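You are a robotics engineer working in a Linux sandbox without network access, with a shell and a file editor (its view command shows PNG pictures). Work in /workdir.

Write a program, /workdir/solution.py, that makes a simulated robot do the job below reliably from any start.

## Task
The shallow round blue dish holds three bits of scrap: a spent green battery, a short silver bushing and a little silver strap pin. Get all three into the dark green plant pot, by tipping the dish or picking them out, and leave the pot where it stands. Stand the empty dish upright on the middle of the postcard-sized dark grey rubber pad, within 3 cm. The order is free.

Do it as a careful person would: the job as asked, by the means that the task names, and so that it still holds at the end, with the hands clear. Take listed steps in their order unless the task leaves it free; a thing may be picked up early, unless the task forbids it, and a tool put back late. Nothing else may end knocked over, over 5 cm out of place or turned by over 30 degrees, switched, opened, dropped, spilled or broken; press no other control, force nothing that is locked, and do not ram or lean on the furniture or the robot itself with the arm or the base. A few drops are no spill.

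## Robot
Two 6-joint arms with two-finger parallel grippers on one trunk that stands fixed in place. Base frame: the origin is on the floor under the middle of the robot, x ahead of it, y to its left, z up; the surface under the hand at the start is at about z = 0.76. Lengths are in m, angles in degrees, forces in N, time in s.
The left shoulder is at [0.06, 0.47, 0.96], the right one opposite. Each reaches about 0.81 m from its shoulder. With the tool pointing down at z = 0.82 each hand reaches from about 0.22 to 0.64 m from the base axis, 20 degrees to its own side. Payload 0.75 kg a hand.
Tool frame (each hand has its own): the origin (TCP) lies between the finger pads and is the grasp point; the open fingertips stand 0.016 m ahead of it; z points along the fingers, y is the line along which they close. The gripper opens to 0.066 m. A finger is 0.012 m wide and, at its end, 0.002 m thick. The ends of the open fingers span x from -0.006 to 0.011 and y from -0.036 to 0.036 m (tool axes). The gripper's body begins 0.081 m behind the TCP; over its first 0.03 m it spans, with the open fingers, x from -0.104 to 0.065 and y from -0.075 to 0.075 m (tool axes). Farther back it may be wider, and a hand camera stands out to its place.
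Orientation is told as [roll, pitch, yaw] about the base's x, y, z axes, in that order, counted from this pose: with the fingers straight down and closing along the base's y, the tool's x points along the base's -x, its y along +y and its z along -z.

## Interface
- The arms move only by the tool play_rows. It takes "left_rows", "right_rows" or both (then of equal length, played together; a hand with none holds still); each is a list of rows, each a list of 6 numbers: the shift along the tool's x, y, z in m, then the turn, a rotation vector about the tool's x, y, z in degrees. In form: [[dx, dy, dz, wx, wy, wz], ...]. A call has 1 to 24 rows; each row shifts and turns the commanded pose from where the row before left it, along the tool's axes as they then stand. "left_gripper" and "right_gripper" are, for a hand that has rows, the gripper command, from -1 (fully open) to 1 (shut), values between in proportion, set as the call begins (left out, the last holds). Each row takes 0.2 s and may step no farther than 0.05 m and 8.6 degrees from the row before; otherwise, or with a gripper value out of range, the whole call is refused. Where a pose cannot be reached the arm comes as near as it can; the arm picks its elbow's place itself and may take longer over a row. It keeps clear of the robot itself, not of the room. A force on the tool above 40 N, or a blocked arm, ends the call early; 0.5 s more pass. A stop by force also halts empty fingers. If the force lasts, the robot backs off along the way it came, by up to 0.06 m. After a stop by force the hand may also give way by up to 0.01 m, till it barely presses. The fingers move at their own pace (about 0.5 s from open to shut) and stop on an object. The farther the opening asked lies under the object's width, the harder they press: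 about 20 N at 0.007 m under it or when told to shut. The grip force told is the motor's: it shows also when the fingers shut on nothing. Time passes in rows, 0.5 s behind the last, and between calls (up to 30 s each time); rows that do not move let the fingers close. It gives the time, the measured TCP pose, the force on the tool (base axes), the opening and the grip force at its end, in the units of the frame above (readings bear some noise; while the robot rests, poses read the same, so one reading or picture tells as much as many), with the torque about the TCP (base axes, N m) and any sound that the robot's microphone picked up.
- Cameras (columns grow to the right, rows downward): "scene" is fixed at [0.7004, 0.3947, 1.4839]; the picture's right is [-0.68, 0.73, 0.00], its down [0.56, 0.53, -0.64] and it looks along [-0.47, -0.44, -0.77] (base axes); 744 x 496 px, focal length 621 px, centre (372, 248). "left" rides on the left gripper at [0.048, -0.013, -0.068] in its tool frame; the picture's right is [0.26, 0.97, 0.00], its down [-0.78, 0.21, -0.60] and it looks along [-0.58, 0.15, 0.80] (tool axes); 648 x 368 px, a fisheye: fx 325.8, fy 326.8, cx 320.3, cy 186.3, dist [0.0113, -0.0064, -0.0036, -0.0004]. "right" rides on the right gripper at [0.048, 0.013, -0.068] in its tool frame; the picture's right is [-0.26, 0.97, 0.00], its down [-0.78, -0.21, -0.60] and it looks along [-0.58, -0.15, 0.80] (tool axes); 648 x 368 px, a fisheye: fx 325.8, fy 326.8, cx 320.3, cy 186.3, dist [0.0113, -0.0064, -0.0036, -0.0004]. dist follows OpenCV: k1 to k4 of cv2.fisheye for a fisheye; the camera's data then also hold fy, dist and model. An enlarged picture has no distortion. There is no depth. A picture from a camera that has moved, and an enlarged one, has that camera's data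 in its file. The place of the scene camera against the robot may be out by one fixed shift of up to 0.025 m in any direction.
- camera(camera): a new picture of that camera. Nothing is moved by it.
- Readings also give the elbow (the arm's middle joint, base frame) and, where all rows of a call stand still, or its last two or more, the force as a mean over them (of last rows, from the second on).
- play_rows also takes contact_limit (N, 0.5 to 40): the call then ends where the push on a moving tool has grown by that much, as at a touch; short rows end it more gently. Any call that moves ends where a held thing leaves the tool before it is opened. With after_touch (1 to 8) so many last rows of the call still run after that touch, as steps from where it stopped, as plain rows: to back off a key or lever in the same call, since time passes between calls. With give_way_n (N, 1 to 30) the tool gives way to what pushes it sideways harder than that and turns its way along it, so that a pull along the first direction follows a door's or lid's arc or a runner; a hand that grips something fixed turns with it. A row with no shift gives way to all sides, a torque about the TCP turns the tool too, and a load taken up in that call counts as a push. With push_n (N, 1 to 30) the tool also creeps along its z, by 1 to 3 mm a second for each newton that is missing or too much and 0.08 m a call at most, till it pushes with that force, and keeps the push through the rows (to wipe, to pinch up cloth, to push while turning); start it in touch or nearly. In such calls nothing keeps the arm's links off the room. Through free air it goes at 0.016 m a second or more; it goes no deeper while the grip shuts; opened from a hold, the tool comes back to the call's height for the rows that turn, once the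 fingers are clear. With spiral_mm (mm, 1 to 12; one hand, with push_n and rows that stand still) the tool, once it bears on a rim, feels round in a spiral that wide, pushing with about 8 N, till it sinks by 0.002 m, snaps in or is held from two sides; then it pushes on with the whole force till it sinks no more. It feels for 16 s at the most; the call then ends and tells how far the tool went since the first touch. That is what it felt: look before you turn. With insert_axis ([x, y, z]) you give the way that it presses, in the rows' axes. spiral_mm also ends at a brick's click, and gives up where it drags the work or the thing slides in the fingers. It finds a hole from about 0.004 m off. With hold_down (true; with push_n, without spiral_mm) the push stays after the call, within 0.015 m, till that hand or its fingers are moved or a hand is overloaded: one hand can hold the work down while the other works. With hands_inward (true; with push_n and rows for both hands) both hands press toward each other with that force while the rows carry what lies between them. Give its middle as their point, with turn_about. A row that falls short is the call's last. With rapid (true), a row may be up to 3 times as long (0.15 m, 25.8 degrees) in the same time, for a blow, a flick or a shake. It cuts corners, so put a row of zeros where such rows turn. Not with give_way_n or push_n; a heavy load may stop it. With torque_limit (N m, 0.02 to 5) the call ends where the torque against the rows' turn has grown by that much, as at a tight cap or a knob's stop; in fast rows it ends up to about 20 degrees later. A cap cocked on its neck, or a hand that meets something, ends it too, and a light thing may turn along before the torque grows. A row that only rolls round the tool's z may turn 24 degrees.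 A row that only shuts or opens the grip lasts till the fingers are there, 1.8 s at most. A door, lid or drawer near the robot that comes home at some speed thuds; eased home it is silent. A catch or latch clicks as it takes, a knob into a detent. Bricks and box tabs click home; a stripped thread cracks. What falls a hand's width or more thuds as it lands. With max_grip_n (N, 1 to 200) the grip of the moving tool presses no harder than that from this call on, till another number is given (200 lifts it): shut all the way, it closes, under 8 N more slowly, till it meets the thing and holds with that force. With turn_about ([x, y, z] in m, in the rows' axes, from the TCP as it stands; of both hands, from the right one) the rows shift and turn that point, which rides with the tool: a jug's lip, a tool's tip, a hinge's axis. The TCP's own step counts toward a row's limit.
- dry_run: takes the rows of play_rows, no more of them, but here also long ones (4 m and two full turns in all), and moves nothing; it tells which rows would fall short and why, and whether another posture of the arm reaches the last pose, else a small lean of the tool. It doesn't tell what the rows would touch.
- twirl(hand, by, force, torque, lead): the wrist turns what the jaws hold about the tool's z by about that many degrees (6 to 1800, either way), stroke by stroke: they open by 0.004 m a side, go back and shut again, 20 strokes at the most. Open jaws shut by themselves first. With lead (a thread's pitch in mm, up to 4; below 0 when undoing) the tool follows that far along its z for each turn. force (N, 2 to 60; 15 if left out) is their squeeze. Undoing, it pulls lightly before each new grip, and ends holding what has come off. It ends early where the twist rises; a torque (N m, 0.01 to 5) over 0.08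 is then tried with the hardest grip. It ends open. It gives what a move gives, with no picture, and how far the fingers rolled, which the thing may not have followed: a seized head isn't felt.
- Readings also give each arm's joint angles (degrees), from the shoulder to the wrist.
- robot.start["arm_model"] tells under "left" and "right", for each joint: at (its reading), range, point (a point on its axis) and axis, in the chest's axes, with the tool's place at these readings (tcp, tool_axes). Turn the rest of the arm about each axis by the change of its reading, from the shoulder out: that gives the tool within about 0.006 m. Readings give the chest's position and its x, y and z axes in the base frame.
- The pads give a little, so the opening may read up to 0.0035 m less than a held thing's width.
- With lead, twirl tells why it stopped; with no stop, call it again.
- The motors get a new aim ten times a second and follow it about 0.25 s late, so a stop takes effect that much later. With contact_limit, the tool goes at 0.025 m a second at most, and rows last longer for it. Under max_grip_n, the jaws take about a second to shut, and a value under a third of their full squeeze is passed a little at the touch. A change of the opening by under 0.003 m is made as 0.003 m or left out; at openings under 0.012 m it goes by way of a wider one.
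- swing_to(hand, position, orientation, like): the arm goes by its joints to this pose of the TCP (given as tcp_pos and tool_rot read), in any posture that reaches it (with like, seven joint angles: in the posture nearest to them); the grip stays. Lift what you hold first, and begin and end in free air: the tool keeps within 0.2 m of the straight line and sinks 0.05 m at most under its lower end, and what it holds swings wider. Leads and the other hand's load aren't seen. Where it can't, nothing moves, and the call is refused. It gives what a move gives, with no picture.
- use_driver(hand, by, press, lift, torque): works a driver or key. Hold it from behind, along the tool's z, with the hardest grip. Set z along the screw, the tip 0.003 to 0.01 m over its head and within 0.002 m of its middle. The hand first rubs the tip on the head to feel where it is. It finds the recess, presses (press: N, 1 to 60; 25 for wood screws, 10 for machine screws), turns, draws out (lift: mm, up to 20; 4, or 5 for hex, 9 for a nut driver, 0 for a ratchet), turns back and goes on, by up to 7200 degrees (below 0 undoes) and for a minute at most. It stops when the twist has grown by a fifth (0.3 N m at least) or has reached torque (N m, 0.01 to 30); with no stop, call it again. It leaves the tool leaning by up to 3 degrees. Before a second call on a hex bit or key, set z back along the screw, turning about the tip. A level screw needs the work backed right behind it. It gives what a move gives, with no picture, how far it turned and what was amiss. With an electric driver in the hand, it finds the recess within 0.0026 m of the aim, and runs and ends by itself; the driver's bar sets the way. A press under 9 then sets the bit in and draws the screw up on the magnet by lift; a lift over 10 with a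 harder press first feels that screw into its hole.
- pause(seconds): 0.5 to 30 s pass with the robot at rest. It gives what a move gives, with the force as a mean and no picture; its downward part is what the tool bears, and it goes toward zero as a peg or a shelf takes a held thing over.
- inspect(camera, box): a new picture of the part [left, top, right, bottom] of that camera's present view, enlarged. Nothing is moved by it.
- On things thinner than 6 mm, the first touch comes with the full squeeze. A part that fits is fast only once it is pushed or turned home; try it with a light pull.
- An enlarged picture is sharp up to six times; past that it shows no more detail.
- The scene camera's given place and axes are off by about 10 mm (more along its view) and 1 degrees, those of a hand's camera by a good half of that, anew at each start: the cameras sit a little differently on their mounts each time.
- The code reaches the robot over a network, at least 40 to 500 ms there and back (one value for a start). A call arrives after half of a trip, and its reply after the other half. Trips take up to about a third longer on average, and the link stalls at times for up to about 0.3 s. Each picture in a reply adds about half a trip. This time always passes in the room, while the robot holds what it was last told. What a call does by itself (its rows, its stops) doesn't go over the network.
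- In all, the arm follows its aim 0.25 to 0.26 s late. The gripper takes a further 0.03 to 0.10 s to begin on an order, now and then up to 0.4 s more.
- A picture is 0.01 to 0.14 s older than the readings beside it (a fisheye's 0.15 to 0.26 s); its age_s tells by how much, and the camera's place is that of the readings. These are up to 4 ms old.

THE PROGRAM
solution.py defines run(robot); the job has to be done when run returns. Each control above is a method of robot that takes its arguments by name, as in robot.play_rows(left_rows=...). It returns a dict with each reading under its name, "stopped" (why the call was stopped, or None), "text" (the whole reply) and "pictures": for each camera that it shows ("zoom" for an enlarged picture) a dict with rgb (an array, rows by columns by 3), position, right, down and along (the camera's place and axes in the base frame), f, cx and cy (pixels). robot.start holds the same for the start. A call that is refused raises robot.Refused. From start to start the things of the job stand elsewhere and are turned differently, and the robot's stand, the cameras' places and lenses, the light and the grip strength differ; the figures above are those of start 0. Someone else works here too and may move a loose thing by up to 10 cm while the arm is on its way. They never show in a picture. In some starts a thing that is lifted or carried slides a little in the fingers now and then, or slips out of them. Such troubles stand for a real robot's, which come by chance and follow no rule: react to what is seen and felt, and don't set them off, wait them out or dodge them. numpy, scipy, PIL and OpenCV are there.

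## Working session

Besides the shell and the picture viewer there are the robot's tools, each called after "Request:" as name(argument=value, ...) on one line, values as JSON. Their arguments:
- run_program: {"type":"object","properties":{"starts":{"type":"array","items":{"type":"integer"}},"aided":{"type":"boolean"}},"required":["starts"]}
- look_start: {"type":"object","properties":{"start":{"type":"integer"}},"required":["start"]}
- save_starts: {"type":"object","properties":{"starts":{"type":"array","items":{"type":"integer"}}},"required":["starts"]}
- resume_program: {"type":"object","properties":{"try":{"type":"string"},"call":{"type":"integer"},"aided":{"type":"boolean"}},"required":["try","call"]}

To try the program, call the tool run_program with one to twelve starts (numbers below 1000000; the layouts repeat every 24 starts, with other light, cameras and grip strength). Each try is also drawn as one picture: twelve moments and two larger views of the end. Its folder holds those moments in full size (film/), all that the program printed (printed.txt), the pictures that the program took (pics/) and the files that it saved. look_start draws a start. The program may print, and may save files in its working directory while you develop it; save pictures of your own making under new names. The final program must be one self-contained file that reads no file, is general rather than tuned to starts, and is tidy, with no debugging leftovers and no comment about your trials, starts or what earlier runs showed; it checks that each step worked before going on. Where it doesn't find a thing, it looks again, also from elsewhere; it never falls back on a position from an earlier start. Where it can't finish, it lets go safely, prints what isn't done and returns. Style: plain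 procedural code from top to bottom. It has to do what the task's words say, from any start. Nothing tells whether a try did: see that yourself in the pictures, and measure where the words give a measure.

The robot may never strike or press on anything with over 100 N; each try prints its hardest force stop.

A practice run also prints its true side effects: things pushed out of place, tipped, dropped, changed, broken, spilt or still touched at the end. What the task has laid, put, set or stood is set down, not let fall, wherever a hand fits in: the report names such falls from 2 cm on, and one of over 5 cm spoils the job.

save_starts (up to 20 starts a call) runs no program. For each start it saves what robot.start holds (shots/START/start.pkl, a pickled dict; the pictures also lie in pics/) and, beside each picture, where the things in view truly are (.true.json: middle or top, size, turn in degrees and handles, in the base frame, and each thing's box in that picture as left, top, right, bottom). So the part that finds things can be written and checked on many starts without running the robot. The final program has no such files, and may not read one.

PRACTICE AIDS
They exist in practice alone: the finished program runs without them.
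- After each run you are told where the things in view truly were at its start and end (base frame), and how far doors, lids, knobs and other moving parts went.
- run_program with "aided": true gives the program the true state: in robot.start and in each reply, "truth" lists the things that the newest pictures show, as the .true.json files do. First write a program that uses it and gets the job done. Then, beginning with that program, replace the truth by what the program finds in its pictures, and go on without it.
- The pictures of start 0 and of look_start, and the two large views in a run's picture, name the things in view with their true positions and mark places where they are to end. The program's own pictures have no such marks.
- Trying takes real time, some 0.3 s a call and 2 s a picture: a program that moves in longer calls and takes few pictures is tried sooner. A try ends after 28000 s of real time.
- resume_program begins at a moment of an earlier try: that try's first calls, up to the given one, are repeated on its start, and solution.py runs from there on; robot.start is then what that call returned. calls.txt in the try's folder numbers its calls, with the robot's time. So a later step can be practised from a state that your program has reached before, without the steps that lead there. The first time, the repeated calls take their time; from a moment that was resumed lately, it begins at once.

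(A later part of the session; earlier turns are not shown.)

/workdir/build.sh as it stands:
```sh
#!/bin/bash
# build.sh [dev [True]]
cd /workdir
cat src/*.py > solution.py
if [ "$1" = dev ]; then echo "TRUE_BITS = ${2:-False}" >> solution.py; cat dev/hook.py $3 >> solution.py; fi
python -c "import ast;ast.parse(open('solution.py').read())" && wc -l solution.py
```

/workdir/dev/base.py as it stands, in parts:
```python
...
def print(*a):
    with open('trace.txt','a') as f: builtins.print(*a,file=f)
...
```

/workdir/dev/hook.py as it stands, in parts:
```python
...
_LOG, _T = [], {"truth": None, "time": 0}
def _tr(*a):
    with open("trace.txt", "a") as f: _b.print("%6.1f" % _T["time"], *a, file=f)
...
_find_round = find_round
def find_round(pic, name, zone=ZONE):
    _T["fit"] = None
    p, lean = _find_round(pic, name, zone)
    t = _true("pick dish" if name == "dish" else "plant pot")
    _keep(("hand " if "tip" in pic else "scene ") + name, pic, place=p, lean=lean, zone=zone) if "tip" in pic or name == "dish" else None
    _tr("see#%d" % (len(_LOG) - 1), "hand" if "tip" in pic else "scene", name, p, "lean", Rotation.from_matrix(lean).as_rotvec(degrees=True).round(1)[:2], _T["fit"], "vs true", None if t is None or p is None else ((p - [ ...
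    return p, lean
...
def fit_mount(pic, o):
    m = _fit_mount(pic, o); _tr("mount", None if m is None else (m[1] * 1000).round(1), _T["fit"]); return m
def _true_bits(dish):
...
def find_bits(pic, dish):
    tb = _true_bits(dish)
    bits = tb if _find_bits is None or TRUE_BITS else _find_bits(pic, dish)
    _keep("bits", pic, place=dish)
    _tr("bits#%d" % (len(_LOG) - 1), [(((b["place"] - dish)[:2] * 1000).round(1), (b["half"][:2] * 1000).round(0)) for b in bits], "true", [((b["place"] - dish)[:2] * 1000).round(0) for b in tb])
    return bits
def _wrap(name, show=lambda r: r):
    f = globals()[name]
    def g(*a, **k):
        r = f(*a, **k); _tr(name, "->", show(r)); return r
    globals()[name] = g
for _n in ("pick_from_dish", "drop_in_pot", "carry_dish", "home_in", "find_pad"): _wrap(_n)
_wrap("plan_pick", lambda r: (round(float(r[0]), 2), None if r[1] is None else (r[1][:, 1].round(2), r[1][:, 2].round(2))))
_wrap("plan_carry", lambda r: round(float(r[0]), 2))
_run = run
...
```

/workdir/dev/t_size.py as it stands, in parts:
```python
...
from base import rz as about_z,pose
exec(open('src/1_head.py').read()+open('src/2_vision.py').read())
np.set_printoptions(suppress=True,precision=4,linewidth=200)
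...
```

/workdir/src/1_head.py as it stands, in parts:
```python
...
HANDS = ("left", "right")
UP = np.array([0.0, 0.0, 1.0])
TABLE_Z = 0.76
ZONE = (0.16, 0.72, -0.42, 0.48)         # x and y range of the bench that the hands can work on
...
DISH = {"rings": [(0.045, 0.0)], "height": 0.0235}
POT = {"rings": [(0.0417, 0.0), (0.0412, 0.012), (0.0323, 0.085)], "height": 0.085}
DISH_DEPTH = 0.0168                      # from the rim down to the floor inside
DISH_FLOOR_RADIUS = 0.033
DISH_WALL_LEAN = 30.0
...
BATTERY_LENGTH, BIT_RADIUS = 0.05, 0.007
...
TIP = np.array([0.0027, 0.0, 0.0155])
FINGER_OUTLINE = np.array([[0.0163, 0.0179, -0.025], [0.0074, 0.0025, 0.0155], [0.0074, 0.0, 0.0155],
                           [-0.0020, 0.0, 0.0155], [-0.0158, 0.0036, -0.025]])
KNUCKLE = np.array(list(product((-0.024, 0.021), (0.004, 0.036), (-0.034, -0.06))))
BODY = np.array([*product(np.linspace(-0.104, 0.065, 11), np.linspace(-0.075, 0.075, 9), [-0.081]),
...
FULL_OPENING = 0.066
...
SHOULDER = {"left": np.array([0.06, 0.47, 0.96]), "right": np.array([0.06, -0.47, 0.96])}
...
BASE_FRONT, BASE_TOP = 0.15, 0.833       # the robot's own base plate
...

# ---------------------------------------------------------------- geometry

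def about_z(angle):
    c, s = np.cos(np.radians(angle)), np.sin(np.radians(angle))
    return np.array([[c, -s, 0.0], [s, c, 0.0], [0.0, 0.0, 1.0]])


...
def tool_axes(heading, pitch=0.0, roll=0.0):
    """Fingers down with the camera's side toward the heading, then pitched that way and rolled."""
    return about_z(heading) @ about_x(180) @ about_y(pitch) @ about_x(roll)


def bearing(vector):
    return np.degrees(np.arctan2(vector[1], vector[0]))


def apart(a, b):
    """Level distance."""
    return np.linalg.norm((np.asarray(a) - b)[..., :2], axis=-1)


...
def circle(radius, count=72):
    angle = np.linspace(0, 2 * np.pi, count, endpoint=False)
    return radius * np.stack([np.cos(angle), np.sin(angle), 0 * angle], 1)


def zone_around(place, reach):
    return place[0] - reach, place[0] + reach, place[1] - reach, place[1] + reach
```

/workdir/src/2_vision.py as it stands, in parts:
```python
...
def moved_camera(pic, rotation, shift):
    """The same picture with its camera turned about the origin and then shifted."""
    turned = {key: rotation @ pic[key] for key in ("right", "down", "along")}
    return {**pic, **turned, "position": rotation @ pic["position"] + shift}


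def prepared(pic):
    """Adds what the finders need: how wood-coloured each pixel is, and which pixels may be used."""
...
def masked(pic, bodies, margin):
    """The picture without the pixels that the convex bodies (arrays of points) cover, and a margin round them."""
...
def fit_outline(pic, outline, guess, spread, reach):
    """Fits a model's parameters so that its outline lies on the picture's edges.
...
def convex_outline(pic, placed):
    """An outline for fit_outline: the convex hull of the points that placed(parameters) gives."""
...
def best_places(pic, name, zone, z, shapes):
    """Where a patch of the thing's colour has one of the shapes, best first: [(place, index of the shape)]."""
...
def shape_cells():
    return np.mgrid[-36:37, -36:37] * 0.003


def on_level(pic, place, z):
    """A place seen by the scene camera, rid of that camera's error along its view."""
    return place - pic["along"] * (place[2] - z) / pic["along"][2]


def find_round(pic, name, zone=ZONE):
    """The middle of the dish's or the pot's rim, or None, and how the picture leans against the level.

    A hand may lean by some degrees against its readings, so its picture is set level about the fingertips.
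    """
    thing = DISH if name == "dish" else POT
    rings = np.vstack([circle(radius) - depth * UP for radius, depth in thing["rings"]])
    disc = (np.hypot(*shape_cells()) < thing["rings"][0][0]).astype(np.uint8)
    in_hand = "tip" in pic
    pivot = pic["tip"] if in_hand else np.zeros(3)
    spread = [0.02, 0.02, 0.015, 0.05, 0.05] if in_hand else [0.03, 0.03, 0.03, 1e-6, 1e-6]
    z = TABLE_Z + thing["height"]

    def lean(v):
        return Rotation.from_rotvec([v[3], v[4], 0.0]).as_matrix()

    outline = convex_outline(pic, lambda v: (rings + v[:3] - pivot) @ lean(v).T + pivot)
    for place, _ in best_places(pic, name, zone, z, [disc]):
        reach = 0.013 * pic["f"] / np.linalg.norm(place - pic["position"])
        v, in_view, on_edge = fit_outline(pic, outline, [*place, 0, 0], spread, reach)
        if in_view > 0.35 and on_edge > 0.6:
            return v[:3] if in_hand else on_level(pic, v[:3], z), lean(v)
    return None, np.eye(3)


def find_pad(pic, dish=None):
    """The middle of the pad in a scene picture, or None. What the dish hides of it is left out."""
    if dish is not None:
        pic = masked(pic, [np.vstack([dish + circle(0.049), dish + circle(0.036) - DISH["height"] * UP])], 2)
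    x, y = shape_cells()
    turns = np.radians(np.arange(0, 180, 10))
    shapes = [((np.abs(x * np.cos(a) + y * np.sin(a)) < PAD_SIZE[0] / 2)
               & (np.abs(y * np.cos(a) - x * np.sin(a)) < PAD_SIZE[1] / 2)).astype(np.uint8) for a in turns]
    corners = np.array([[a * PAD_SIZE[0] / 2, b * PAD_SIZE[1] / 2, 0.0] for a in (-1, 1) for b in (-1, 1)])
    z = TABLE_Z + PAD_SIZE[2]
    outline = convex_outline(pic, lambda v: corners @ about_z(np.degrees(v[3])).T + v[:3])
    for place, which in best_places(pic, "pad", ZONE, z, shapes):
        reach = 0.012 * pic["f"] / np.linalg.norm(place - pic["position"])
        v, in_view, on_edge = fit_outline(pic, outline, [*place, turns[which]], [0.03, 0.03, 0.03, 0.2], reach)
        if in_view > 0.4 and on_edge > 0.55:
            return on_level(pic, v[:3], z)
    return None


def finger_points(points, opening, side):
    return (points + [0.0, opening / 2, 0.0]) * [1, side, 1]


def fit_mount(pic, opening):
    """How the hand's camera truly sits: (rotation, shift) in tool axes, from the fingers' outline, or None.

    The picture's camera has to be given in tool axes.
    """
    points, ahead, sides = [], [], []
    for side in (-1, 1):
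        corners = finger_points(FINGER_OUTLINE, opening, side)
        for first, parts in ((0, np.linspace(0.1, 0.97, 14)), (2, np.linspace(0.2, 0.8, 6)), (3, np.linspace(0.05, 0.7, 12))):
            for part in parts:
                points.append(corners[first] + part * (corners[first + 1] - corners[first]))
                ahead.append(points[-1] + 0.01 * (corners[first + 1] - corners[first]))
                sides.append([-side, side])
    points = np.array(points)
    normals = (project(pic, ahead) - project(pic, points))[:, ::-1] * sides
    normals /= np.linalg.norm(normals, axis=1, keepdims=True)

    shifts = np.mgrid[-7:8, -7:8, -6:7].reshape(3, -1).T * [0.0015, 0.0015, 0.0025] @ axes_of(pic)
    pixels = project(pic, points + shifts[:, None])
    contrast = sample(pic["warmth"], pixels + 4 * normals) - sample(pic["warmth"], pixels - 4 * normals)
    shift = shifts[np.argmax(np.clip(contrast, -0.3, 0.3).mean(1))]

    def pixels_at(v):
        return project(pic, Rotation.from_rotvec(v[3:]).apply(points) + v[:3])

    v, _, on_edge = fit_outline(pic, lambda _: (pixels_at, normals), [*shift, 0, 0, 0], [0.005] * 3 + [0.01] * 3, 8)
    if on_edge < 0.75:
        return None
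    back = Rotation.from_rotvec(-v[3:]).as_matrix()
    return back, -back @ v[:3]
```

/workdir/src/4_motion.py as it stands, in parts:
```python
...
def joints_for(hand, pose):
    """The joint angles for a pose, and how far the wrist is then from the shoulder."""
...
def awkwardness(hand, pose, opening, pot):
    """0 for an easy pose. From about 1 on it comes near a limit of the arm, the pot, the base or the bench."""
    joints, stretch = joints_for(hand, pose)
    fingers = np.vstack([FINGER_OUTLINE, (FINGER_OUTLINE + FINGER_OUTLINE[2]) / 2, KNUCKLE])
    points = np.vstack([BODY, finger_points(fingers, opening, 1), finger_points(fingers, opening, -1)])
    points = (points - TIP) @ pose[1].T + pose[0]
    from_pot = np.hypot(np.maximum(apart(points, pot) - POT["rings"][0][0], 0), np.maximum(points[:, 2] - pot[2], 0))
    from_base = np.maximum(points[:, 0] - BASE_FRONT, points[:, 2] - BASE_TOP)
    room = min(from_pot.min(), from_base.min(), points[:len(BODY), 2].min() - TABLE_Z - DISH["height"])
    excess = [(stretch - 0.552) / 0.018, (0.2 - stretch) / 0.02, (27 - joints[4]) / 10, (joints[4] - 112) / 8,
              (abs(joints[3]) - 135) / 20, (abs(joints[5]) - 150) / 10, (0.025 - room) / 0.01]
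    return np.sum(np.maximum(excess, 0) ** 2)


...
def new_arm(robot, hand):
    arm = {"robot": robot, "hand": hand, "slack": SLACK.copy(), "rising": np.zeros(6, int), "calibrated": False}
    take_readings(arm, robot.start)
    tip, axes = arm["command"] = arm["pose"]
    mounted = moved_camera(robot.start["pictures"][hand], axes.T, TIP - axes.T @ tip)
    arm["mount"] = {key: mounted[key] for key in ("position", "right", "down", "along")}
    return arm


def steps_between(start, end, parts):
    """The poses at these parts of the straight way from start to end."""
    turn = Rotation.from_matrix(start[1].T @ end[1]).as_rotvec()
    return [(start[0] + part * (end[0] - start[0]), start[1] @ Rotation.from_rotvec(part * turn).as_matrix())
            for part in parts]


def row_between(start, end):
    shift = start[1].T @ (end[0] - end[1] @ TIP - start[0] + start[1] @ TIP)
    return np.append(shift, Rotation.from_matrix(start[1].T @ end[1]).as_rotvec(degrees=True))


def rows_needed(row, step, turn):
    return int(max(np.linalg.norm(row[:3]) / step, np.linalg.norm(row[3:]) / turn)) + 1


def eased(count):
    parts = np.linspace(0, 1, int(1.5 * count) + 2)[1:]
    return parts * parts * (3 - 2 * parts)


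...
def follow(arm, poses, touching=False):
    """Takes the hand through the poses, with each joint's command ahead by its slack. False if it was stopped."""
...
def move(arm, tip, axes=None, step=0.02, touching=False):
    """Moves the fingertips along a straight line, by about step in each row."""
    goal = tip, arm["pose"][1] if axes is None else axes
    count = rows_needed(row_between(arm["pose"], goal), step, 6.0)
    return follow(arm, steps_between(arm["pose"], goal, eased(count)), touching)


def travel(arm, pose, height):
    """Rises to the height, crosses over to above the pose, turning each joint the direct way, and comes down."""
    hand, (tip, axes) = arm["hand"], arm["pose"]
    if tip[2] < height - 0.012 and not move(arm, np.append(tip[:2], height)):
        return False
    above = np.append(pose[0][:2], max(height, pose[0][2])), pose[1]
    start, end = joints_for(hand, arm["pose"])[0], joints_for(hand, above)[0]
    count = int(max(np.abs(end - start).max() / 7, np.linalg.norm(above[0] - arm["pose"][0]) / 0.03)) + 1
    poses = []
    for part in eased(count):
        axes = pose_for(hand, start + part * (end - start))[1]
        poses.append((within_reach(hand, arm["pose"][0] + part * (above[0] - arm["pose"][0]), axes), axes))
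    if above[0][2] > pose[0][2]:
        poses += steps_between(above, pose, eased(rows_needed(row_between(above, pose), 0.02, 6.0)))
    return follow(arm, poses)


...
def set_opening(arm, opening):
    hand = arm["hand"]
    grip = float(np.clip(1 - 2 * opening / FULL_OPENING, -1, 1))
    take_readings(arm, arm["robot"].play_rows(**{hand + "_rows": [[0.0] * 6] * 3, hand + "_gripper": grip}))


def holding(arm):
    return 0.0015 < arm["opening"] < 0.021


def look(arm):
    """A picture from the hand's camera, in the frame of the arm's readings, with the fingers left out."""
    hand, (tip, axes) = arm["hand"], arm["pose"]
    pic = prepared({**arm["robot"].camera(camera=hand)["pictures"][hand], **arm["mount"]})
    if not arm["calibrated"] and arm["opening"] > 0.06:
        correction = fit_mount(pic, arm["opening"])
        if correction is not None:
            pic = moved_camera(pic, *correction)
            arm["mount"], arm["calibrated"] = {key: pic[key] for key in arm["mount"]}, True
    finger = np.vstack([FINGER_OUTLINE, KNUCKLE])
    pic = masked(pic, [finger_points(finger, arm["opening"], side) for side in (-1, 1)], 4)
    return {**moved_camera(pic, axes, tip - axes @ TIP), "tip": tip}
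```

View /workdir/dev/a.png

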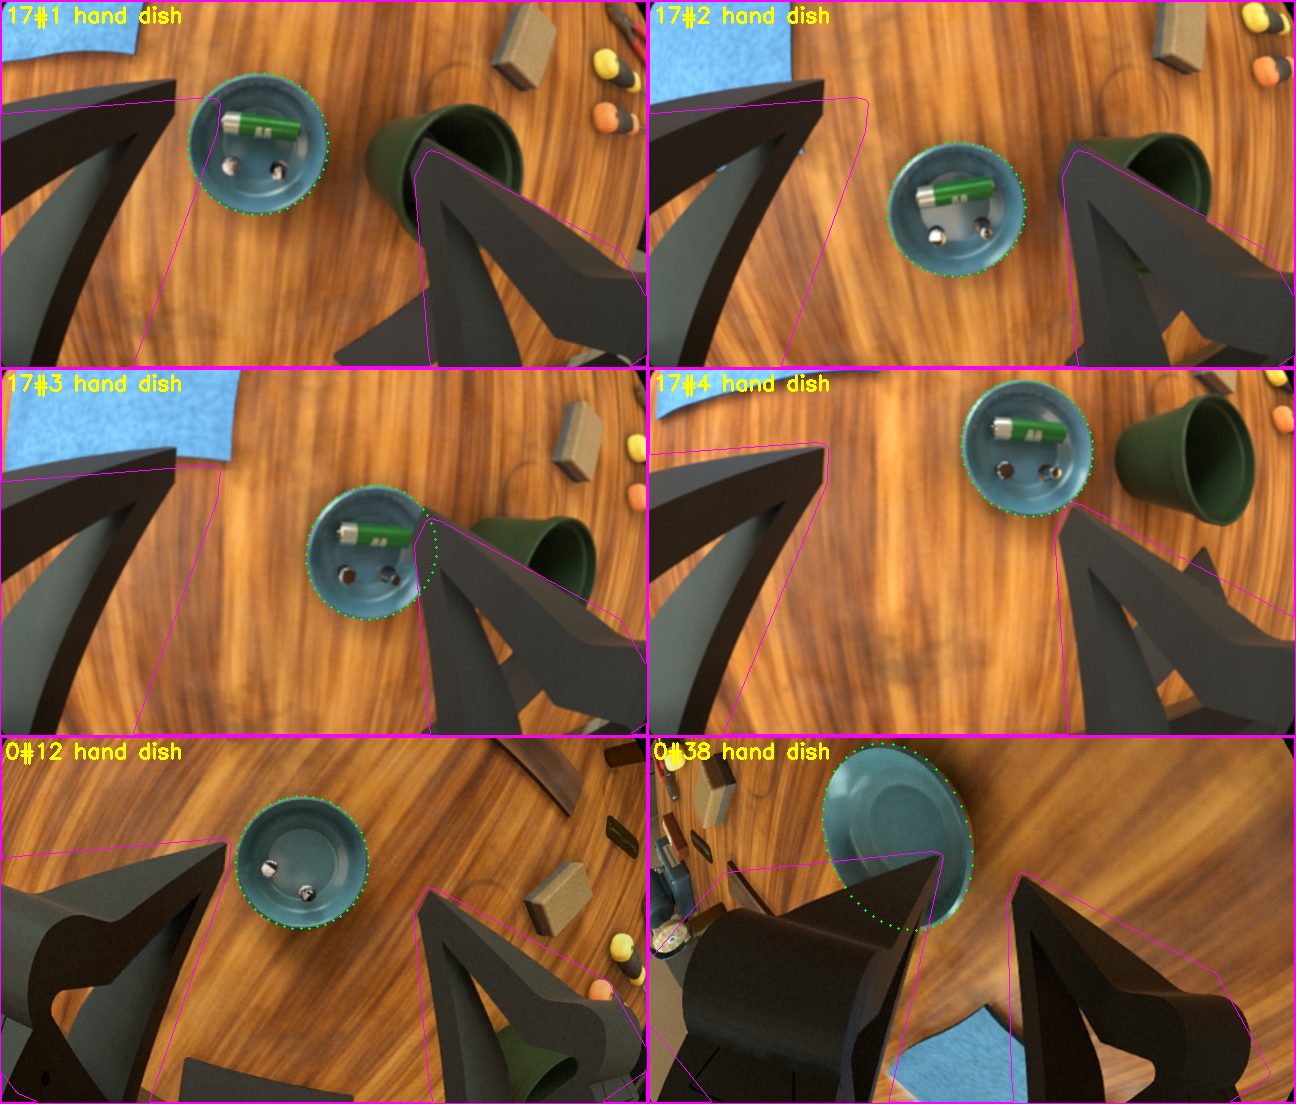

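```bash
cd /workdir; python - <<'E'
s=open('src/2_vision.py').read()
a=s.index('def find_round'); b=s.index('def find_pad')
s=s[:a]+'''def find_round(pic, name, near=None):
    """The middle of the dish's or the pot's rim, or None, and how the picture leans against the level.

    A hand may lean by some degrees against its readings, so its picture is set level about the fingertips.
    """
    thing = DISH if name == "dish" else POT
    rings = np.vstack([circle(radius) - depth * UP for radius, depth in thing["rings"]])
    disc = (np.hypot(*shape_cells()) < thing["rings"][0][0]).astype(np.uint8)
    in_hand = "tip" in pic
    pivot = pic["tip"] if in_hand else np.zeros(3)
    spread = [0.02, 0.02, 0.015, 0.05, 0.05] if in_hand else [0.03, 0.03, 0.03, 1e-6, 1e-6]
    z = TABLE_Z + thing["height"]

    def lean(v):
        return Rotation.from_rotvec([v[3], v[4], 0.0]).as_matrix()

    outline = convex_outline(pic, lambda v: (rings + v[:3] - pivot) @ lean(v).T + pivot)
    zone = ZONE if near is None else zone_around(near, 0.16)
    guesses = [place for place, _ in best_places(pic, name, zone, z, [disc])] + ([] if near is None else [near])
    best, most = None, 0.0
    for place in guesses:
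        reach = 0.013 * pic["f"] / np.linalg.norm(place - pic["position"])
        v, in_view, on_edge = fit_outline(pic, outline, [*place, 0, 0], spread, reach)
        if on_edge > 0.6 and in_view * on_edge > max(most, 0.22):
            best, most = v, in_view * on_edge
            if on_edge > 0.9:
                break
    if best is None:
        return None, np.eye(3)
    return best[:3] if in_hand else on_level(pic, best[:3], z), lean(best)


'''+s[b:]
s=s.replace('''    if on_edge < 0.75:
        return None
    back = Rotation.from_rotvec(-v[3:]).as_matrix()
    return back, -back @ v[:3]''','''    back = Rotation.from_rotvec(-v[3:]).as_matrix()
    return back, -back @ v[:3], on_edge''').replace('''    """How the hand's camera truly sits: (rotation, shift) in tool axes, from the fingers' outline, or None.

    The picture's camera has to be given in tool axes.''','''    """By what rotation and shift a hand's camera is off, and the share of the fingers' outline that bears this out.

    The picture's camera has to be given in tool axes.''').replace("np.mgrid[-7:8, -7:8, -6:7]","np.mgrid[-9:10, -9:10, -8:9]")
open('src/2_vision.py','w').write(s)
s=open('src/4_motion.py').read()
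a=s.index('def look(arm)')
s=s[:a]+'''def look(arm):
    """A picture from the hand's camera, in the frame of the arm's readings, without the fingers and what they hold."""
    hand, (tip, axes) = arm["hand"], arm["pose"]
    pic = prepared(arm["robot"].camera(camera=hand)["pictures"][hand])
    if arm["opening"] > 0.06:
        calibrate(arm, pic)
    hidden = [finger_points(part, arm["opening"], side) for part in (FINGER, KNUCKLE) for side in (-1, 1)]
    if holding(arm):
        hidden.append(TIP + np.array(list(product((-0.03, 0.03), (-0.008, 0.008), (-0.012, 0.004)))))
    pic = masked({**pic, **arm["mount"]}, hidden, 4)
    return {**moved_camera(pic, axes, tip - axes @ TIP), "tip": tip}
'''
s=s.replace('"rising": np.zeros(6, int), "calibrated": False}','"rising": np.zeros(6, int), "mount_fit": 0.0}')
s=s.replace('''    arm["mount"] = {key: mounted[key] for key in ("position", "right", "down", "along")}
    return arm
''','''    arm["mount"] = {key: mounted[key] for key in ("position", "right", "down", "along")}
    calibrate(arm, prepared(mounted))
    return arm


def calibrate(arm, pic):
    """Corrects the camera's place on the hand by the open fingers, if this picture shows them best so far."""
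    if arm["mount_fit"] < 0.95:
        pic = {**pic, **arm["mount"]}
        rotation, shift, fit = fit_mount(pic, arm["opening"])
        if fit > max(arm["mount_fit"], 0.75):
            pic = moved_camera(pic, rotation, shift)
            arm["mount"], arm["mount_fit"] = {key: pic[key] for key in arm["mount"]}, fit
''')
s=s.replace('''    fingers = np.vstack([FINGER_OUTLINE, (FINGER_OUTLINE + FINGER_OUTLINE[2]) / 2, KNUCKLE])''','''    fingers = np.vstack([FINGER, KNUCKLE])''')
open('src/4_motion.py','w').write(s)
s=open('src/1_head.py').read()
s=s.replace('KNUCKLE = np','FINGER = np.vstack([FINGER_OUTLINE[2] + (FINGER_OUTLINE - FINGER_OUTLINE[2]) * part for part in (0.3, 0.65, 1.0, 1.3)]\n                   + [FINGER_OUTLINE[1:4]])\nKNUCKLE = np')
open('src/1_head.py','w').write(s)
E
cat > src/5_job.py <<'E'


# ---------------------------------------------------------------- looking about

def place_of(bench, name):
    """Where the arms should expect a thing: where the scene camera last saw it, corrected by what a hand saw."""
    return bench["seen"][name] + bench["offset"]


def park(arm, choice=0):
    """Takes the hand up and aside. Choice 0 is the spot where it hides least from the scene camera."""
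    hand = arm["hand"]
    sight = np.linspace(arm["robot"].start["pictures"]["scene"]["position"], [0.4, 0.0, TABLE_Z], 30)
    spots = []
    for heading in np.sign(SHOULDER[hand][1]) * np.array([0.0, 40.0, 80.0]):
        tip = SHOULDER[hand] + about_z(heading) @ [0.25, 0.0, 0.07]
        room = min(np.linalg.norm(sight - tip - up * UP, axis=1).min() for up in (0.0, 0.12, 0.25))
        spots.append((-min(room, 0.3), (tip, tool_axes(heading + 180))))
    pose = sorted(spots, key=lambda spot: spot[0])[choice][1]
    for _ in range(3):
        if np.linalg.norm(arm["pose"][0] - pose[0]) < 0.05 or travel(arm, pose):
            return


def view_axes(arm, tip, pot):
    """Tool axes with the camera on top, so that it sees what lies under the fingertips: (cost, axes)."""
    hand, options = arm["hand"], []
    now = joints_for(hand, arm["pose"])[0]
    for aside, pitch in product(range(-60, 61, 10), range(25, 76, 5)):
        axes = tool_axes(bearing(tip - SHOULDER[hand]) + aside, pitch)
        way = np.abs(joints_for(hand, (tip, axes))[0] - now).max()
        options.append((awkwardness(hand, (tip, axes), arm["opening"], pot) + (pitch / 60) ** 2 + way / 600, axes))
    return cheapest(options)


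def note_things(bench, pic, with_pad):
    """Notes the things that the picture shows and gives their names."""
    seen = {name: find_round(pic, name)[0] for name in ("dish", "pot")}
    seen["pad"] = find_pad(pic, seen["dish"]) if with_pad else None
    seen = {name: place - bench["offset"] * ("tip" in pic) for name, place in seen.items() if place is not None}
    bench["seen"].update(seen)
    return set(seen)


def scene_picture(bench):
    return prepared(bench["robot"].camera(camera="scene")["pictures"]["scene"])


def survey(bench, needed):
    """Looks over the bench; while a needed thing is missing, again with the hands aside, then with their cameras."""
    missing = set(needed) - note_things(bench, scene_picture(bench), "pad" in needed)
    for choice in (0, 1):
        if missing:
            for arm in bench["arms"]:
                park(arm, choice)
            missing -= note_things(bench, scene_picture(bench), "pad" in missing)
    for arm in bench["arms"]:
        for x, y in ((0.3, 0.06), (0.42, 0.16), (0.44, 0.0)):
            tip = np.array([x, y * np.sign(SHOULDER[arm["hand"]][1]), 1.0])
            if missing and travel(arm, (tip, view_axes(arm, tip, np.zeros(3))[1])):
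                pic = look(arm)
                missing -= note_things(bench, pic, "pad" in missing)
                if not missing or y == 0.0:
                    park(arm)
    if missing:
        raise RuntimeError("could not find the " + " and the ".join(sorted(missing)))


def view_dish(arm, bench):
    """The dish's place, and a level picture of it from right above, between the open fingers."""
    set_opening(arm, FULL_OPENING)
    aside = np.zeros(3)
    for attempt in range(8):
        expected = place_of(bench, "dish")
        tip = np.append((expected + aside)[:2], VIEW_Z)
        travel(arm, (tip, view_axes(arm, tip, place_of(bench, "pot"))[1]))
        pic = look(arm)
        dish, lean = find_round(pic, "dish", expected)
        if dish is None:
            bench["offset"] = np.zeros(3)
            survey(bench, ["dish"])
        elif arm["mount_fit"]:
            survey(bench, ["dish"] if apart(dish, expected) > 0.015 else [])
            bench["offset"] = dish - bench["seen"]["dish"]
            if apart(dish, tip) < 0.02:
                return dish, moved_camera(pic, lean.T, pic["tip"] - lean.T @ pic["tip"])
        away = bearing(place_of(bench, "dish") - place_of(bench, "pot")) + 70 * (attempt % 3 - 1)
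        aside = about_z(away) @ [0.07, 0.0, 0.0] * (not arm["mount_fit"] or dish is None and attempt > 1)
    raise RuntimeError("the hand's camera does not get a clear view of the dish")


def home_in(arm, name, place, offsets, axes, tolerance):
    """Brings the fingertips to each offset from the dish or the pot in turn, and looks at it from each.

    At the last one it corrects until they are within the tolerance. Gives the thing's place, or None if it is gone.
    """
    for index, offset in enumerate(offsets + offsets[-1:] * 3):
        if not move(arm, place + offset, axes, 0.012):
            return None
        expected, place = place, find_round(look(arm), name, place)[0]
        if place is None or apart(place, expected) > 0.03:
            return None
        if index >= len(offsets) - 1 and apart(place + offset, arm["pose"][0]) < tolerance:
            return place
    return place if apart(place + offset, arm["pose"][0]) < 2.5 * tolerance else None


# ---------------------------------------------------------------- the bits

def plan_pick(hand, bit, others, pot, dish=None):
    """Tool axes across a bit's length, with the fingers clear of other bits and the dish's wall: (cost, axes)."""
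    length, lie = np.linalg.norm(bit["half"]), bearing(bit["half"])
    fingertips = np.array(list(product((-0.006, 0.0, 0.006), (-1, 1), [0.0]))) * [1, PICK_OPENING / 2 + 0.002, 1]
    obstacles = [other["place"] + part * other["half"] for other in others for part in np.linspace(-1, 1, 7)]
    options = []
    for heading in lie + np.arange(0, 360, 10):
        fingers = bit["place"] + fingertips @ about_z(heading).T
        gaps = [min((apart(fingers, point).min() for point in obstacles), default=1.0) - BIT_RADIUS - 0.002,
                1.0 if dish is None else DISH_FLOOR_RADIUS + 0.002 - apart(fingers, dish).max()]
        cost = np.sum((np.maximum(0.005 - np.array(gaps), 0) / 0.003) ** 2)
        cost += (length * np.sin(np.radians(heading - lie)) / 0.003) ** 2
        options.append((cost + 0.3 * (1 - np.cos(np.radians(heading - bearing(bit["place"] - SHOULDER[hand])))), heading))
    least = cheapest(options)[0]
    leaning = []
    for (cost, heading), pitch, roll in product(options, range(-24, 31, 6), (-10, -5, 0, 5, 10)):
        if cost < least + 6:
            axes = tool_axes(heading, pitch, roll)
            cost += awkwardness(hand, (bit["place"], axes), PICK_OPENING, pot)
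            leaning.append((cost + ((pitch - 4) / 18) ** 2 + (roll / 8) ** 2, axes))
    return cheapest(leaning)


def plan_release(arm, pot):
    """How high over the pot's rim and with which tool axes to let go: (cost, height, axes)."""
    options = []
    for height in (0.0, 0.01, 0.02, 0.03):
        cost, axes = view_axes(arm, pot + (height + 0.02) * UP, pot)
        options.append((cost + 20 * height, height, axes))
    return cheapest(options)


def pick_from_dish(arm, bench, dish, bits):
    """Takes the handiest of the bits in the dish. True if the fingers have shut on one."""
    plans = []
    for bit in bits:
        cost, axes = plan_pick(arm["hand"], bit, [b for b in bits if b is not bit], place_of(bench, "pot"), dish)
        plans.append((cost - 100 * np.linalg.norm(bit["half"]), axes, bit))
    _, axes, bit = cheapest(plans)
    offset = np.append((bit["place"] - dish)[:2], PICK_HEIGHT - DISH_DEPTH)
    set_opening(arm, PICK_OPENING)
    if not travel(arm, (dish + offset + 0.04 * UP, axes), VIEW_Z):
        return False
    dish = home_in(arm, "dish", dish, [offset + 0.04 * UP, offset + 0.024 * UP], axes, 0.002)
    if dish is None or not move(arm, dish + offset, axes, 0.008, touching=True):
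        return False
    set_opening(arm, 0.0)
    return holding(arm)


def drop_in_pot(arm, bench):
    """Carries the held bit to the pot's mouth and lets it go there. False if it got lost or the pot wasn't reached."""
    for _ in range(5):
        expected = place_of(bench, "pot")
        cost, height, axes = plan_release(arm, expected)
        if cost > OUT_OF_REACH:
            return False
        arrived = travel(arm, (expected + 0.06 * axes[:, 2] / axes[2, 2], axes))
        if not holding(arm):
            return False
        pot = find_round(look(arm), "pot", expected)[0] if arrived else None
        if pot is None:
            survey(bench, ["pot"])
            continue
        bench["seen"]["pot"] = pot - bench["offset"]
        if (apart(pot, expected) < 0.035 and move(arm, pot + (0.035 + height / 2) * UP, axes, 0.015)
                and home_in(arm, "pot", pot, [height * UP], axes, 0.006) is not None and holding(arm)):
            set_opening(arm, arm["opening"] + 0.014)
            return True
    return False


def empty_dish(bench):
    arm, in_pot = bench["arms"][0], 0
    for _ in range(10):
        dish, pic = view_dish(arm, bench)
        bits = find_bits(pic, dish)
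        if not bits:
            return
        if pick_from_dish(arm, bench, dish, bits) and drop_in_pot(arm, bench):
            in_pot += 1
        elif holding(arm):
            raise RuntimeError("no pot")
        else:
            set_opening(arm, PICK_OPENING)
            move(arm, arm["pose"][0] + 0.06 * UP)


# ---------------------------------------------------------------- the dish

def rim_grip(side, flip):
    """A pinch on the dish's wall on the side with this bearing: the fingertips' offset from the dish, and axes."""
    axes = tool_axes(side + 90 * flip, 0.0, flip * DISH_WALL_LEAN)
    return about_z(side) @ [0.0435, 0.0, 0.0] + 0.012 * axes[:, 2], axes


def plan_carry(hand, dish, goal, pot):
    """The best way to take the dish round the pot: (cost, poses from the pinch to the set-down)."""
    parts = np.linspace(0, 1, 9)[:, None]
    across = np.cross(UP, goal - dish) / max(apart(goal, dish), 0.05)
    ways = []
    for bulge in np.arange(-0.18, 0.19, 0.03):
        way = dish + parts * (goal - dish) + np.sin(np.pi * parts) * bulge * across
        gap = apart(way, pot) - DISH["rings"][0][0] - POT["rings"][0][0]
        wanted = np.minimum(0.045, np.minimum(gap[0] + apart(way, dish) / 3, gap[-1] + apart(way, goal) / 3))
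        excess = np.append((wanted - gap) / 0.015, (BASE_FRONT + 0.09 - way[1:-1, 0]) / 0.02)
        ways.append((np.sum(np.maximum(excess, 0) ** 2) + (bulge / 0.12) ** 2, way))
    options = []
    turns = range(-90, 91, 30)
    for (cost, way), first, last, flip in product(sorted(ways, key=lambda way: way[0])[:2], turns, turns, (-1, 1)):
        poses = []
        for place, part in zip(way, parts[:, 0]):
            offset, axes = rim_grip(bearing(place - SHOULDER[hand]) + 180 + first + part * (last - first), flip)
            poses.append((place + offset, axes))
        cost += max(awkwardness(hand, pose, RIM_OPENING, pot) for pose in poses)
        options.append((cost + (first / 120) ** 2 + ((last - first) / 120) ** 2, poses))
    return cheapest(options)


def carry_dish(arm, bench, goal):
    """Pinches the dish's wall, carries the dish low to the goal (as the scene camera sees it) and sets it down."""
    dish, _ = view_dish(arm, bench)
    goal = np.append((goal + bench["offset"])[:2], dish[2])
    _, poses = plan_carry(arm["hand"], dish, goal, place_of(bench, "pot"))
    offset, axes = poses[0][0] - dish, poses[0][1]
    set_opening(arm, RIM_OPENING)
    if not travel(arm, (dish + offset - 0.05 * axes[:, 2], axes), VIEW_Z):
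        return
    dish = home_in(arm, "dish", dish, [offset - 0.05 * axes[:, 2], offset - 0.025 * axes[:, 2]], axes, 0.002)
    if dish is None or not move(arm, dish + offset, axes, 0.008):
        return
    set_opening(arm, 0.0)
    level = arm["pose"][0][2]
    if holding(arm) and move(arm, arm["pose"][0] + CARRY_HEIGHT * UP, step=0.008):
        poses = [arm["pose"]] + [(np.append(tip[:2], level + CARRY_HEIGHT), axes) for tip, axes in poses[1:]]
        count = sum(rows_needed(row_between(a, b), 0.02, 5.0) for a, b in zip(poses, poses[1:]))
        follow(arm, [steps_between(*poses[int(at):int(at) + 2], [at % 1])[0] for at in eased(count) * (len(poses) - 1.001)])
    if holding(arm):
        move(arm, np.append(arm["pose"][0][:2], level - 0.001), step=0.006, touching=True)
    set_opening(arm, 0.023)
    move(arm, arm["pose"][0] - 0.06 * arm["pose"][1][:, 2], step=0.01)


def place_dish(bench):
    for attempt in range(5):
        for arm in bench["arms"]:
            park(arm)
        survey(bench, ["dish", "pot", "pad"])
        if apart(bench["seen"]["dish"], bench["seen"]["pad"]) < 0.018:
            return
        carry_dish(bench["arms"][0], bench, bench["seen"]["pad"])
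    raise RuntimeError("the dish does not stand on the middle of the pad")


def run(robot):
    bench = {"robot": robot, "arms": [new_arm(robot, hand) for hand in HANDS], "seen": {}, "offset": np.zeros(3)}
    try:
        for arm in bench["arms"]:
            park(arm)
        survey(bench, ["dish", "pot", "pad"])
        empty_dish(bench)
        place_dish(bench)
    except (RuntimeError, robot.Refused) as trouble:
        print("Not finished:", trouble)
E
python - <<'E'
s=open('/workdir/src/1_head.py').read()
s=s.replace('''

# ---------------------------------------------------------------- geometry
''','''
TRAVEL_Z, VIEW_Z = 0.915, 0.895          # heights of the fingertips
PICK_OPENING, RIM_OPENING = 0.025, 0.026
PICK_HEIGHT = 0.004                      # of the fingertips over what a bit lies on
CARRY_HEIGHT = 0.03
OUT_OF_REACH = 12.0                      # as the cost of a plan


# ---------------------------------------------------------------- geometry
''')
s+='''

def cheapest(options):
    return min(options, key=lambda option: option[0])
'''
open('/workdir/src/1_head.py','w').write(s)
s=open('/workdir/src/4_motion.py').read()
s=s.replace("def travel(arm, pose, height):","def travel(arm, pose, height=TRAVEL_Z):")
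s=s.replace('''    if tip[2] < height - 0.012 and not move''','''    if apart(tip, pose[0]) < 0.1 and tip[2] > VIEW_Z - 0.015:
        height = min(height, VIEW_Z)
    if tip[2] < height - 0.015 and not move''')
open('/workdir/src/4_motion.py','w').write(s)
s=open('/workdir/dev/hook.py').read()
s=s.replace("def find_round(pic, name, zone=ZONE):","def find_round(pic, name, near=None):").replace("_find_round(pic, name, zone)","_find_round(pic, name, near)").replace("zone=zone","near=near")
s=s.replace('''_tr("mount", None if m is None else (m[1] * 1000).round(1), _T["fit"])''','''_tr("mount", (m[1] * 1000).round(1), _T["fit"])''')
s=s.replace('"carry_dish", "home_in", "find_pad"','"carry_dish", "home_in", "find_pad", "park"')
s=s.replace('_wrap("plan_carry"','_wrap("plan_release", lambda r: (round(float(r[0]), 2), r[1], round(float(np.degrees(np.arccos(-r[2][2, 2]))))))\n_wrap("plan_carry"')
open('/workdir/dev/hook.py','w').write(s)
E
./build.sh dev True; python -m pyflakes solution.py 2>/dev/null | head
```

```text
863 solution.py
```

Request:
run_program(starts=[0,19,10,7,22,13], aided=true)

```text
start 0: the program ran to its end; ended at 272 s after 108 calls; force stops 0; side effects: none; picture: runs/009_start0/film.png
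truly, at the start (base frame, m): aa battery middle [0.512, 0.18, 0.774], turned -90.0 degrees; plant pot middle [0.47, -0.097, 0.803], turned 5.0 degrees; tuner bushing middle [0.484, 0.164, 0.775], turned -90.0 degrees; strap pin middle [0.484, 0.196, 0.772], turned -90.0 degrees; pick dish middle [0.5, 0.18, 0.772], turned -90.0 degrees; parts pad middle [0.288, 0.084, 0.761], turned 107.0 degrees; sanding block middle [0.62, -0.03, 0.773], turned -20.0 degrees; cross screwdriver middle [0.6, -0.26, 0.775], turned -82.0 degrees; flat screwdriver middle [0.655, -0.26, 0.775], turned -86.0 degrees
truly, at the end (base frame, m): plant pot middle [0.471, -0.108, 0.803], turned 4.0 degrees; pick dish middle [0.276, 0.08, 0.774], turned -146.0 degrees; parts pad middle [0.288, 0.084, 0.761], turned 107.0 degrees

start 19: the program ran to its end; ended at 301 s after 144 calls; force stops 0; side effects: none; picture: runs/009_start19/film.png
truly, at the start (base frame, m): aa battery middle [0.462, 0.03, 0.774], turned -90.0 degrees; plant pot middle [0.466, -0.152, 0.803], turned -3.0 degrees; tuner bushing middle [0.434, 0.014, 0.775], turned -90.0 degrees; strap pin middle [0.434, 0.046, 0.772], turned -90.0 degrees; pick dish middle [0.45, 0.03, 0.772], turned -90.0 degrees; parts pad middle [0.311, -0.13, 0.761], turned 118.0 degrees; buffing cloth middle [0.603, 0.228, 0.763], its own corners [[0.496, 0.325, 0.763], [0.504, 0.128, 0.763], [0.703, 0.135, 0.763], [0.695, 0.332, 0.763]], 100% lying open; sanding block middle [0.57, -0.18, 0.773], turned -20.0 degrees
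truly, at the end (base frame, m): aa battery middle [0.473, -0.166, 0.771], turned -87.0 degrees; plant pot middle [0.469, -0.164, 0.803], turned -2.0 degrees; tuner bushing middle [0.451, -0.15, 0.772], turned -148.0 degrees; pick dish middle [0.306, -0.117, 0.774], turned -111.0 degrees; parts pad middle [0.311, -0.13, 0.761], turned 118.0 degrees; guitar pick middle [0.531, 0.458, 0.761], turned 60.0 degrees; guitar pick middle [0.533, 0.584, 0.761], turned -40.0 degrees; guitar pick middle [0.559, 0.528, 0.761], turned 10.0 degrees; guitar pick middle [0.548, 0.641, 0.761], turned -90.0 degrees; guitar jack plug middle [0.63, 0.578, 0.767], turned 177.0 degrees
truly, parts that move: polisher switch turns from -24 (shut) to 24 (open) degrees: -24 at the start, -24 to -24 on the way, -24 at the end

start 10: the program ran to its end; ended at 232 s after 111 calls; force stops 0; side effects: none; picture: runs/009_start10/film.png
truly, at the start (base frame, m): aa battery middle [0.462, 0.03, 0.774], turned -90.0 degrees; plant pot middle [0.458, -0.089, 0.803], turned -116.0 degrees; tuner bushing middle [0.434, 0.014, 0.775], turned -90.0 degrees; strap pin middle [0.434, 0.046, 0.772], turned -90.0 degrees; pick dish middle [0.45, 0.03, 0.772], turned -90.0 degrees; parts pad middle [0.312, -0.17, 0.761], turned 103.0 degrees; sanding block middle [0.57, -0.18, 0.773], turned -20.0 degrees; cross screwdriver middle [0.55, -0.41, 0.775], turned -82.0 degrees; flat screwdriver middle [0.605, -0.41, 0.775], turned -86.0 degrees; buffing cloth middle [0.603, 0.228, 0.763], its own corners [[0.496, 0.325, 0.763], [0.504, 0.128, 0.763], [0.703, 0.135, 0.763], [0.695, 0.332, 0.763]], 100% lying open; rosewood blank middle [0.67, -0.05, 0.763], turned -87.0 degrees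; brass control plate middle [0.71, -0.25, 0.761], turned -70.0 degrees
truly, at the end (base frame, m): aa battery middle [0.448, -0.093, 0.771], turned -76.0 degrees; plant pot middle [0.459, -0.09, 0.803], turned -116.0 degrees; strap pin middle [0.461, -0.067, 0.77], turned 108.0 degrees; pick dish middle [0.308, -0.172, 0.774], turned -51.0 degrees; parts pad middle [0.312, -0.17, 0.761], turned 103.0 degrees; guitar pick middle [0.531, 0.458, 0.761], turned 60.0 degrees; cross screwdriver middle [0.55, -0.41, 0.775], turned -82.0 degrees; flat screwdriver middle [0.605, -0.41, 0.775], turned -86.0 degrees

start 7: the program ran to its end; ended at 373 s after 167 calls; force stops 0; side effects: none; picture: runs/009_start7/film.png
truly, at the start (base frame, m): aa battery middle [0.512, 0.18, 0.774], turned -90.0 degrees; plant pot middle [0.491, 0.014, 0.803], turned 156.0 degrees; tuner bushing middle [0.484, 0.164, 0.775], turned -90.0 degrees; strap pin middle [0.484, 0.196, 0.772], turned -90.0 degrees; pick dish middle [0.5, 0.18, 0.772], turned -90.0 degrees; parts pad middle [0.369, -0.033, 0.761], turned -76.0 degrees; sanding block middle [0.62, -0.03, 0.773], turned -20.0 degrees; cross screwdriver middle [0.6, -0.26, 0.775], turned -82.0 degrees; buffing cloth middle [0.653, 0.378, 0.763], its own corners [[0.546, 0.475, 0.763], [0.554, 0.278, 0.763], [0.753, 0.285, 0.763], [0.745, 0.482, 0.763]], 100% lying open; flat screwdriver middle [0.655, -0.26, 0.775], turned -86.0 degrees
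truly, at the end (base frame, m): aa battery middle [0.491, 0.017, 0.771], turned -80.0 degrees; plant pot middle [0.492, 0.012, 0.803], turned 156.0 degrees; tuner bushing middle [0.47, 0.012, 0.772], turned 4.0 degrees; strap pin middle [0.483, -0.008, 0.77], turned -152.0 degrees; pick dish middle [0.36, -0.04, 0.774], turned -88.0 degrees; parts pad middle [0.369, -0.033, 0.761], turned -76.0 degrees

start 22: the program ran to its end; ended at 263 s after 106 calls; force stops 0; side effects: none; picture: runs/009_start22/film.png
truly, at the start (base frame, m): aa battery middle [0.512, 0.18, 0.774], turned -90.0 degrees; plant pot middle [0.496, -0.108, 0.803], turned 6.0 degrees; tuner bushing middle [0.484, 0.164, 0.775], turned -90.0 degrees; strap pin middle [0.484, 0.196, 0.772], turned -90.0 degrees; pick dish middle [0.5, 0.18, 0.772], turned -90.0 degrees; parts pad middle [0.323, -0.008, 0.761], turned 170.0 degrees; sanding block middle [0.62, -0.03, 0.773], turned -20.0 degrees; cross screwdriver middle [0.6, -0.26, 0.775], turned -82.0 degrees; flat screwdriver middle [0.655, -0.26, 0.775], turned -86.0 degrees; buffing cloth middle [0.653, 0.378, 0.763], its own corners [[0.546, 0.475, 0.763], [0.554, 0.278, 0.763], [0.753, 0.285, 0.763], [0.745, 0.482, 0.763]], 100% lying open
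truly, at the end (base frame, m): aa battery middle [0.499, -0.121, 0.789], turned 80.0 degrees; plant pot middle [0.498, -0.111, 0.803], turned 6.0 degrees; pick dish middle [0.333, -0.003, 0.774], turned -118.0 degrees; parts pad middle [0.323, -0.008, 0.761], turned 170.0 degrees
truly, parts that move: polisher switch turns from -24 (shut) to 24 (open) degrees: -24 at the start, -24 to -24 on the way, -24 at the end

start 13: the program ran to its end; ended at 471 s after 213 calls; force stops 0; side effects: none; picture: runs/009_start13/film.png
truly, at the start (base frame, m): aa battery middle [0.462, 0.13, 0.774], turned -90.0 degrees; plant pot middle [0.404, -0.155, 0.803], turned 179.0 degrees; tuner bushing middle [0.434, 0.114, 0.775], turned -90.0 degrees; strap pin middle [0.434, 0.146, 0.772], turned -90.0 degrees; pick dish middle [0.45, 0.13, 0.772], turned -90.0 degrees; parts pad middle [0.286, 0.016, 0.761], turned 151.0 degrees; buffing cloth middle [0.603, 0.328, 0.763], its own corners [[0.496, 0.425, 0.763], [0.504, 0.228, 0.763], [0.703, 0.235, 0.763], [0.695, 0.432, 0.763]], 100% lying open; sanding block middle [0.57, -0.08, 0.773], turned -20.0 degrees; rosewood blank middle [0.67, 0.05, 0.763], turned -87.0 degrees; cross screwdriver middle [0.55, -0.31, 0.775], turned -82.0 degrees
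truly, at the end (base frame, m): plant pot middle [0.407, -0.161, 0.803], turned 178.0 degrees; pick dish middle [0.311, 0.021, 0.774], turned -103.0 degrees; parts pad middle [0.286, 0.015, 0.761], turned 150.0 degrees; rosewood blank middle [0.67, 0.05, 0.763], turned -87.0 degrees; buffing cloth middle [0.603, 0.328, 0.763], its own corners [[0.496, 0.425, 0.763], [0.504, 0.228, 0.763], [0.703, 0.235, 0.763], [0.695, 0.432, 0.763]], 100% lying open; cross screwdriver middle [0.55, -0.31, 0.775], turned -82.0 degrees; flat screwdriver middle [0.605, -0.31, 0.775], turned -86.0 degrees
Not finished: the dish does not stand on the middle of the pad
```

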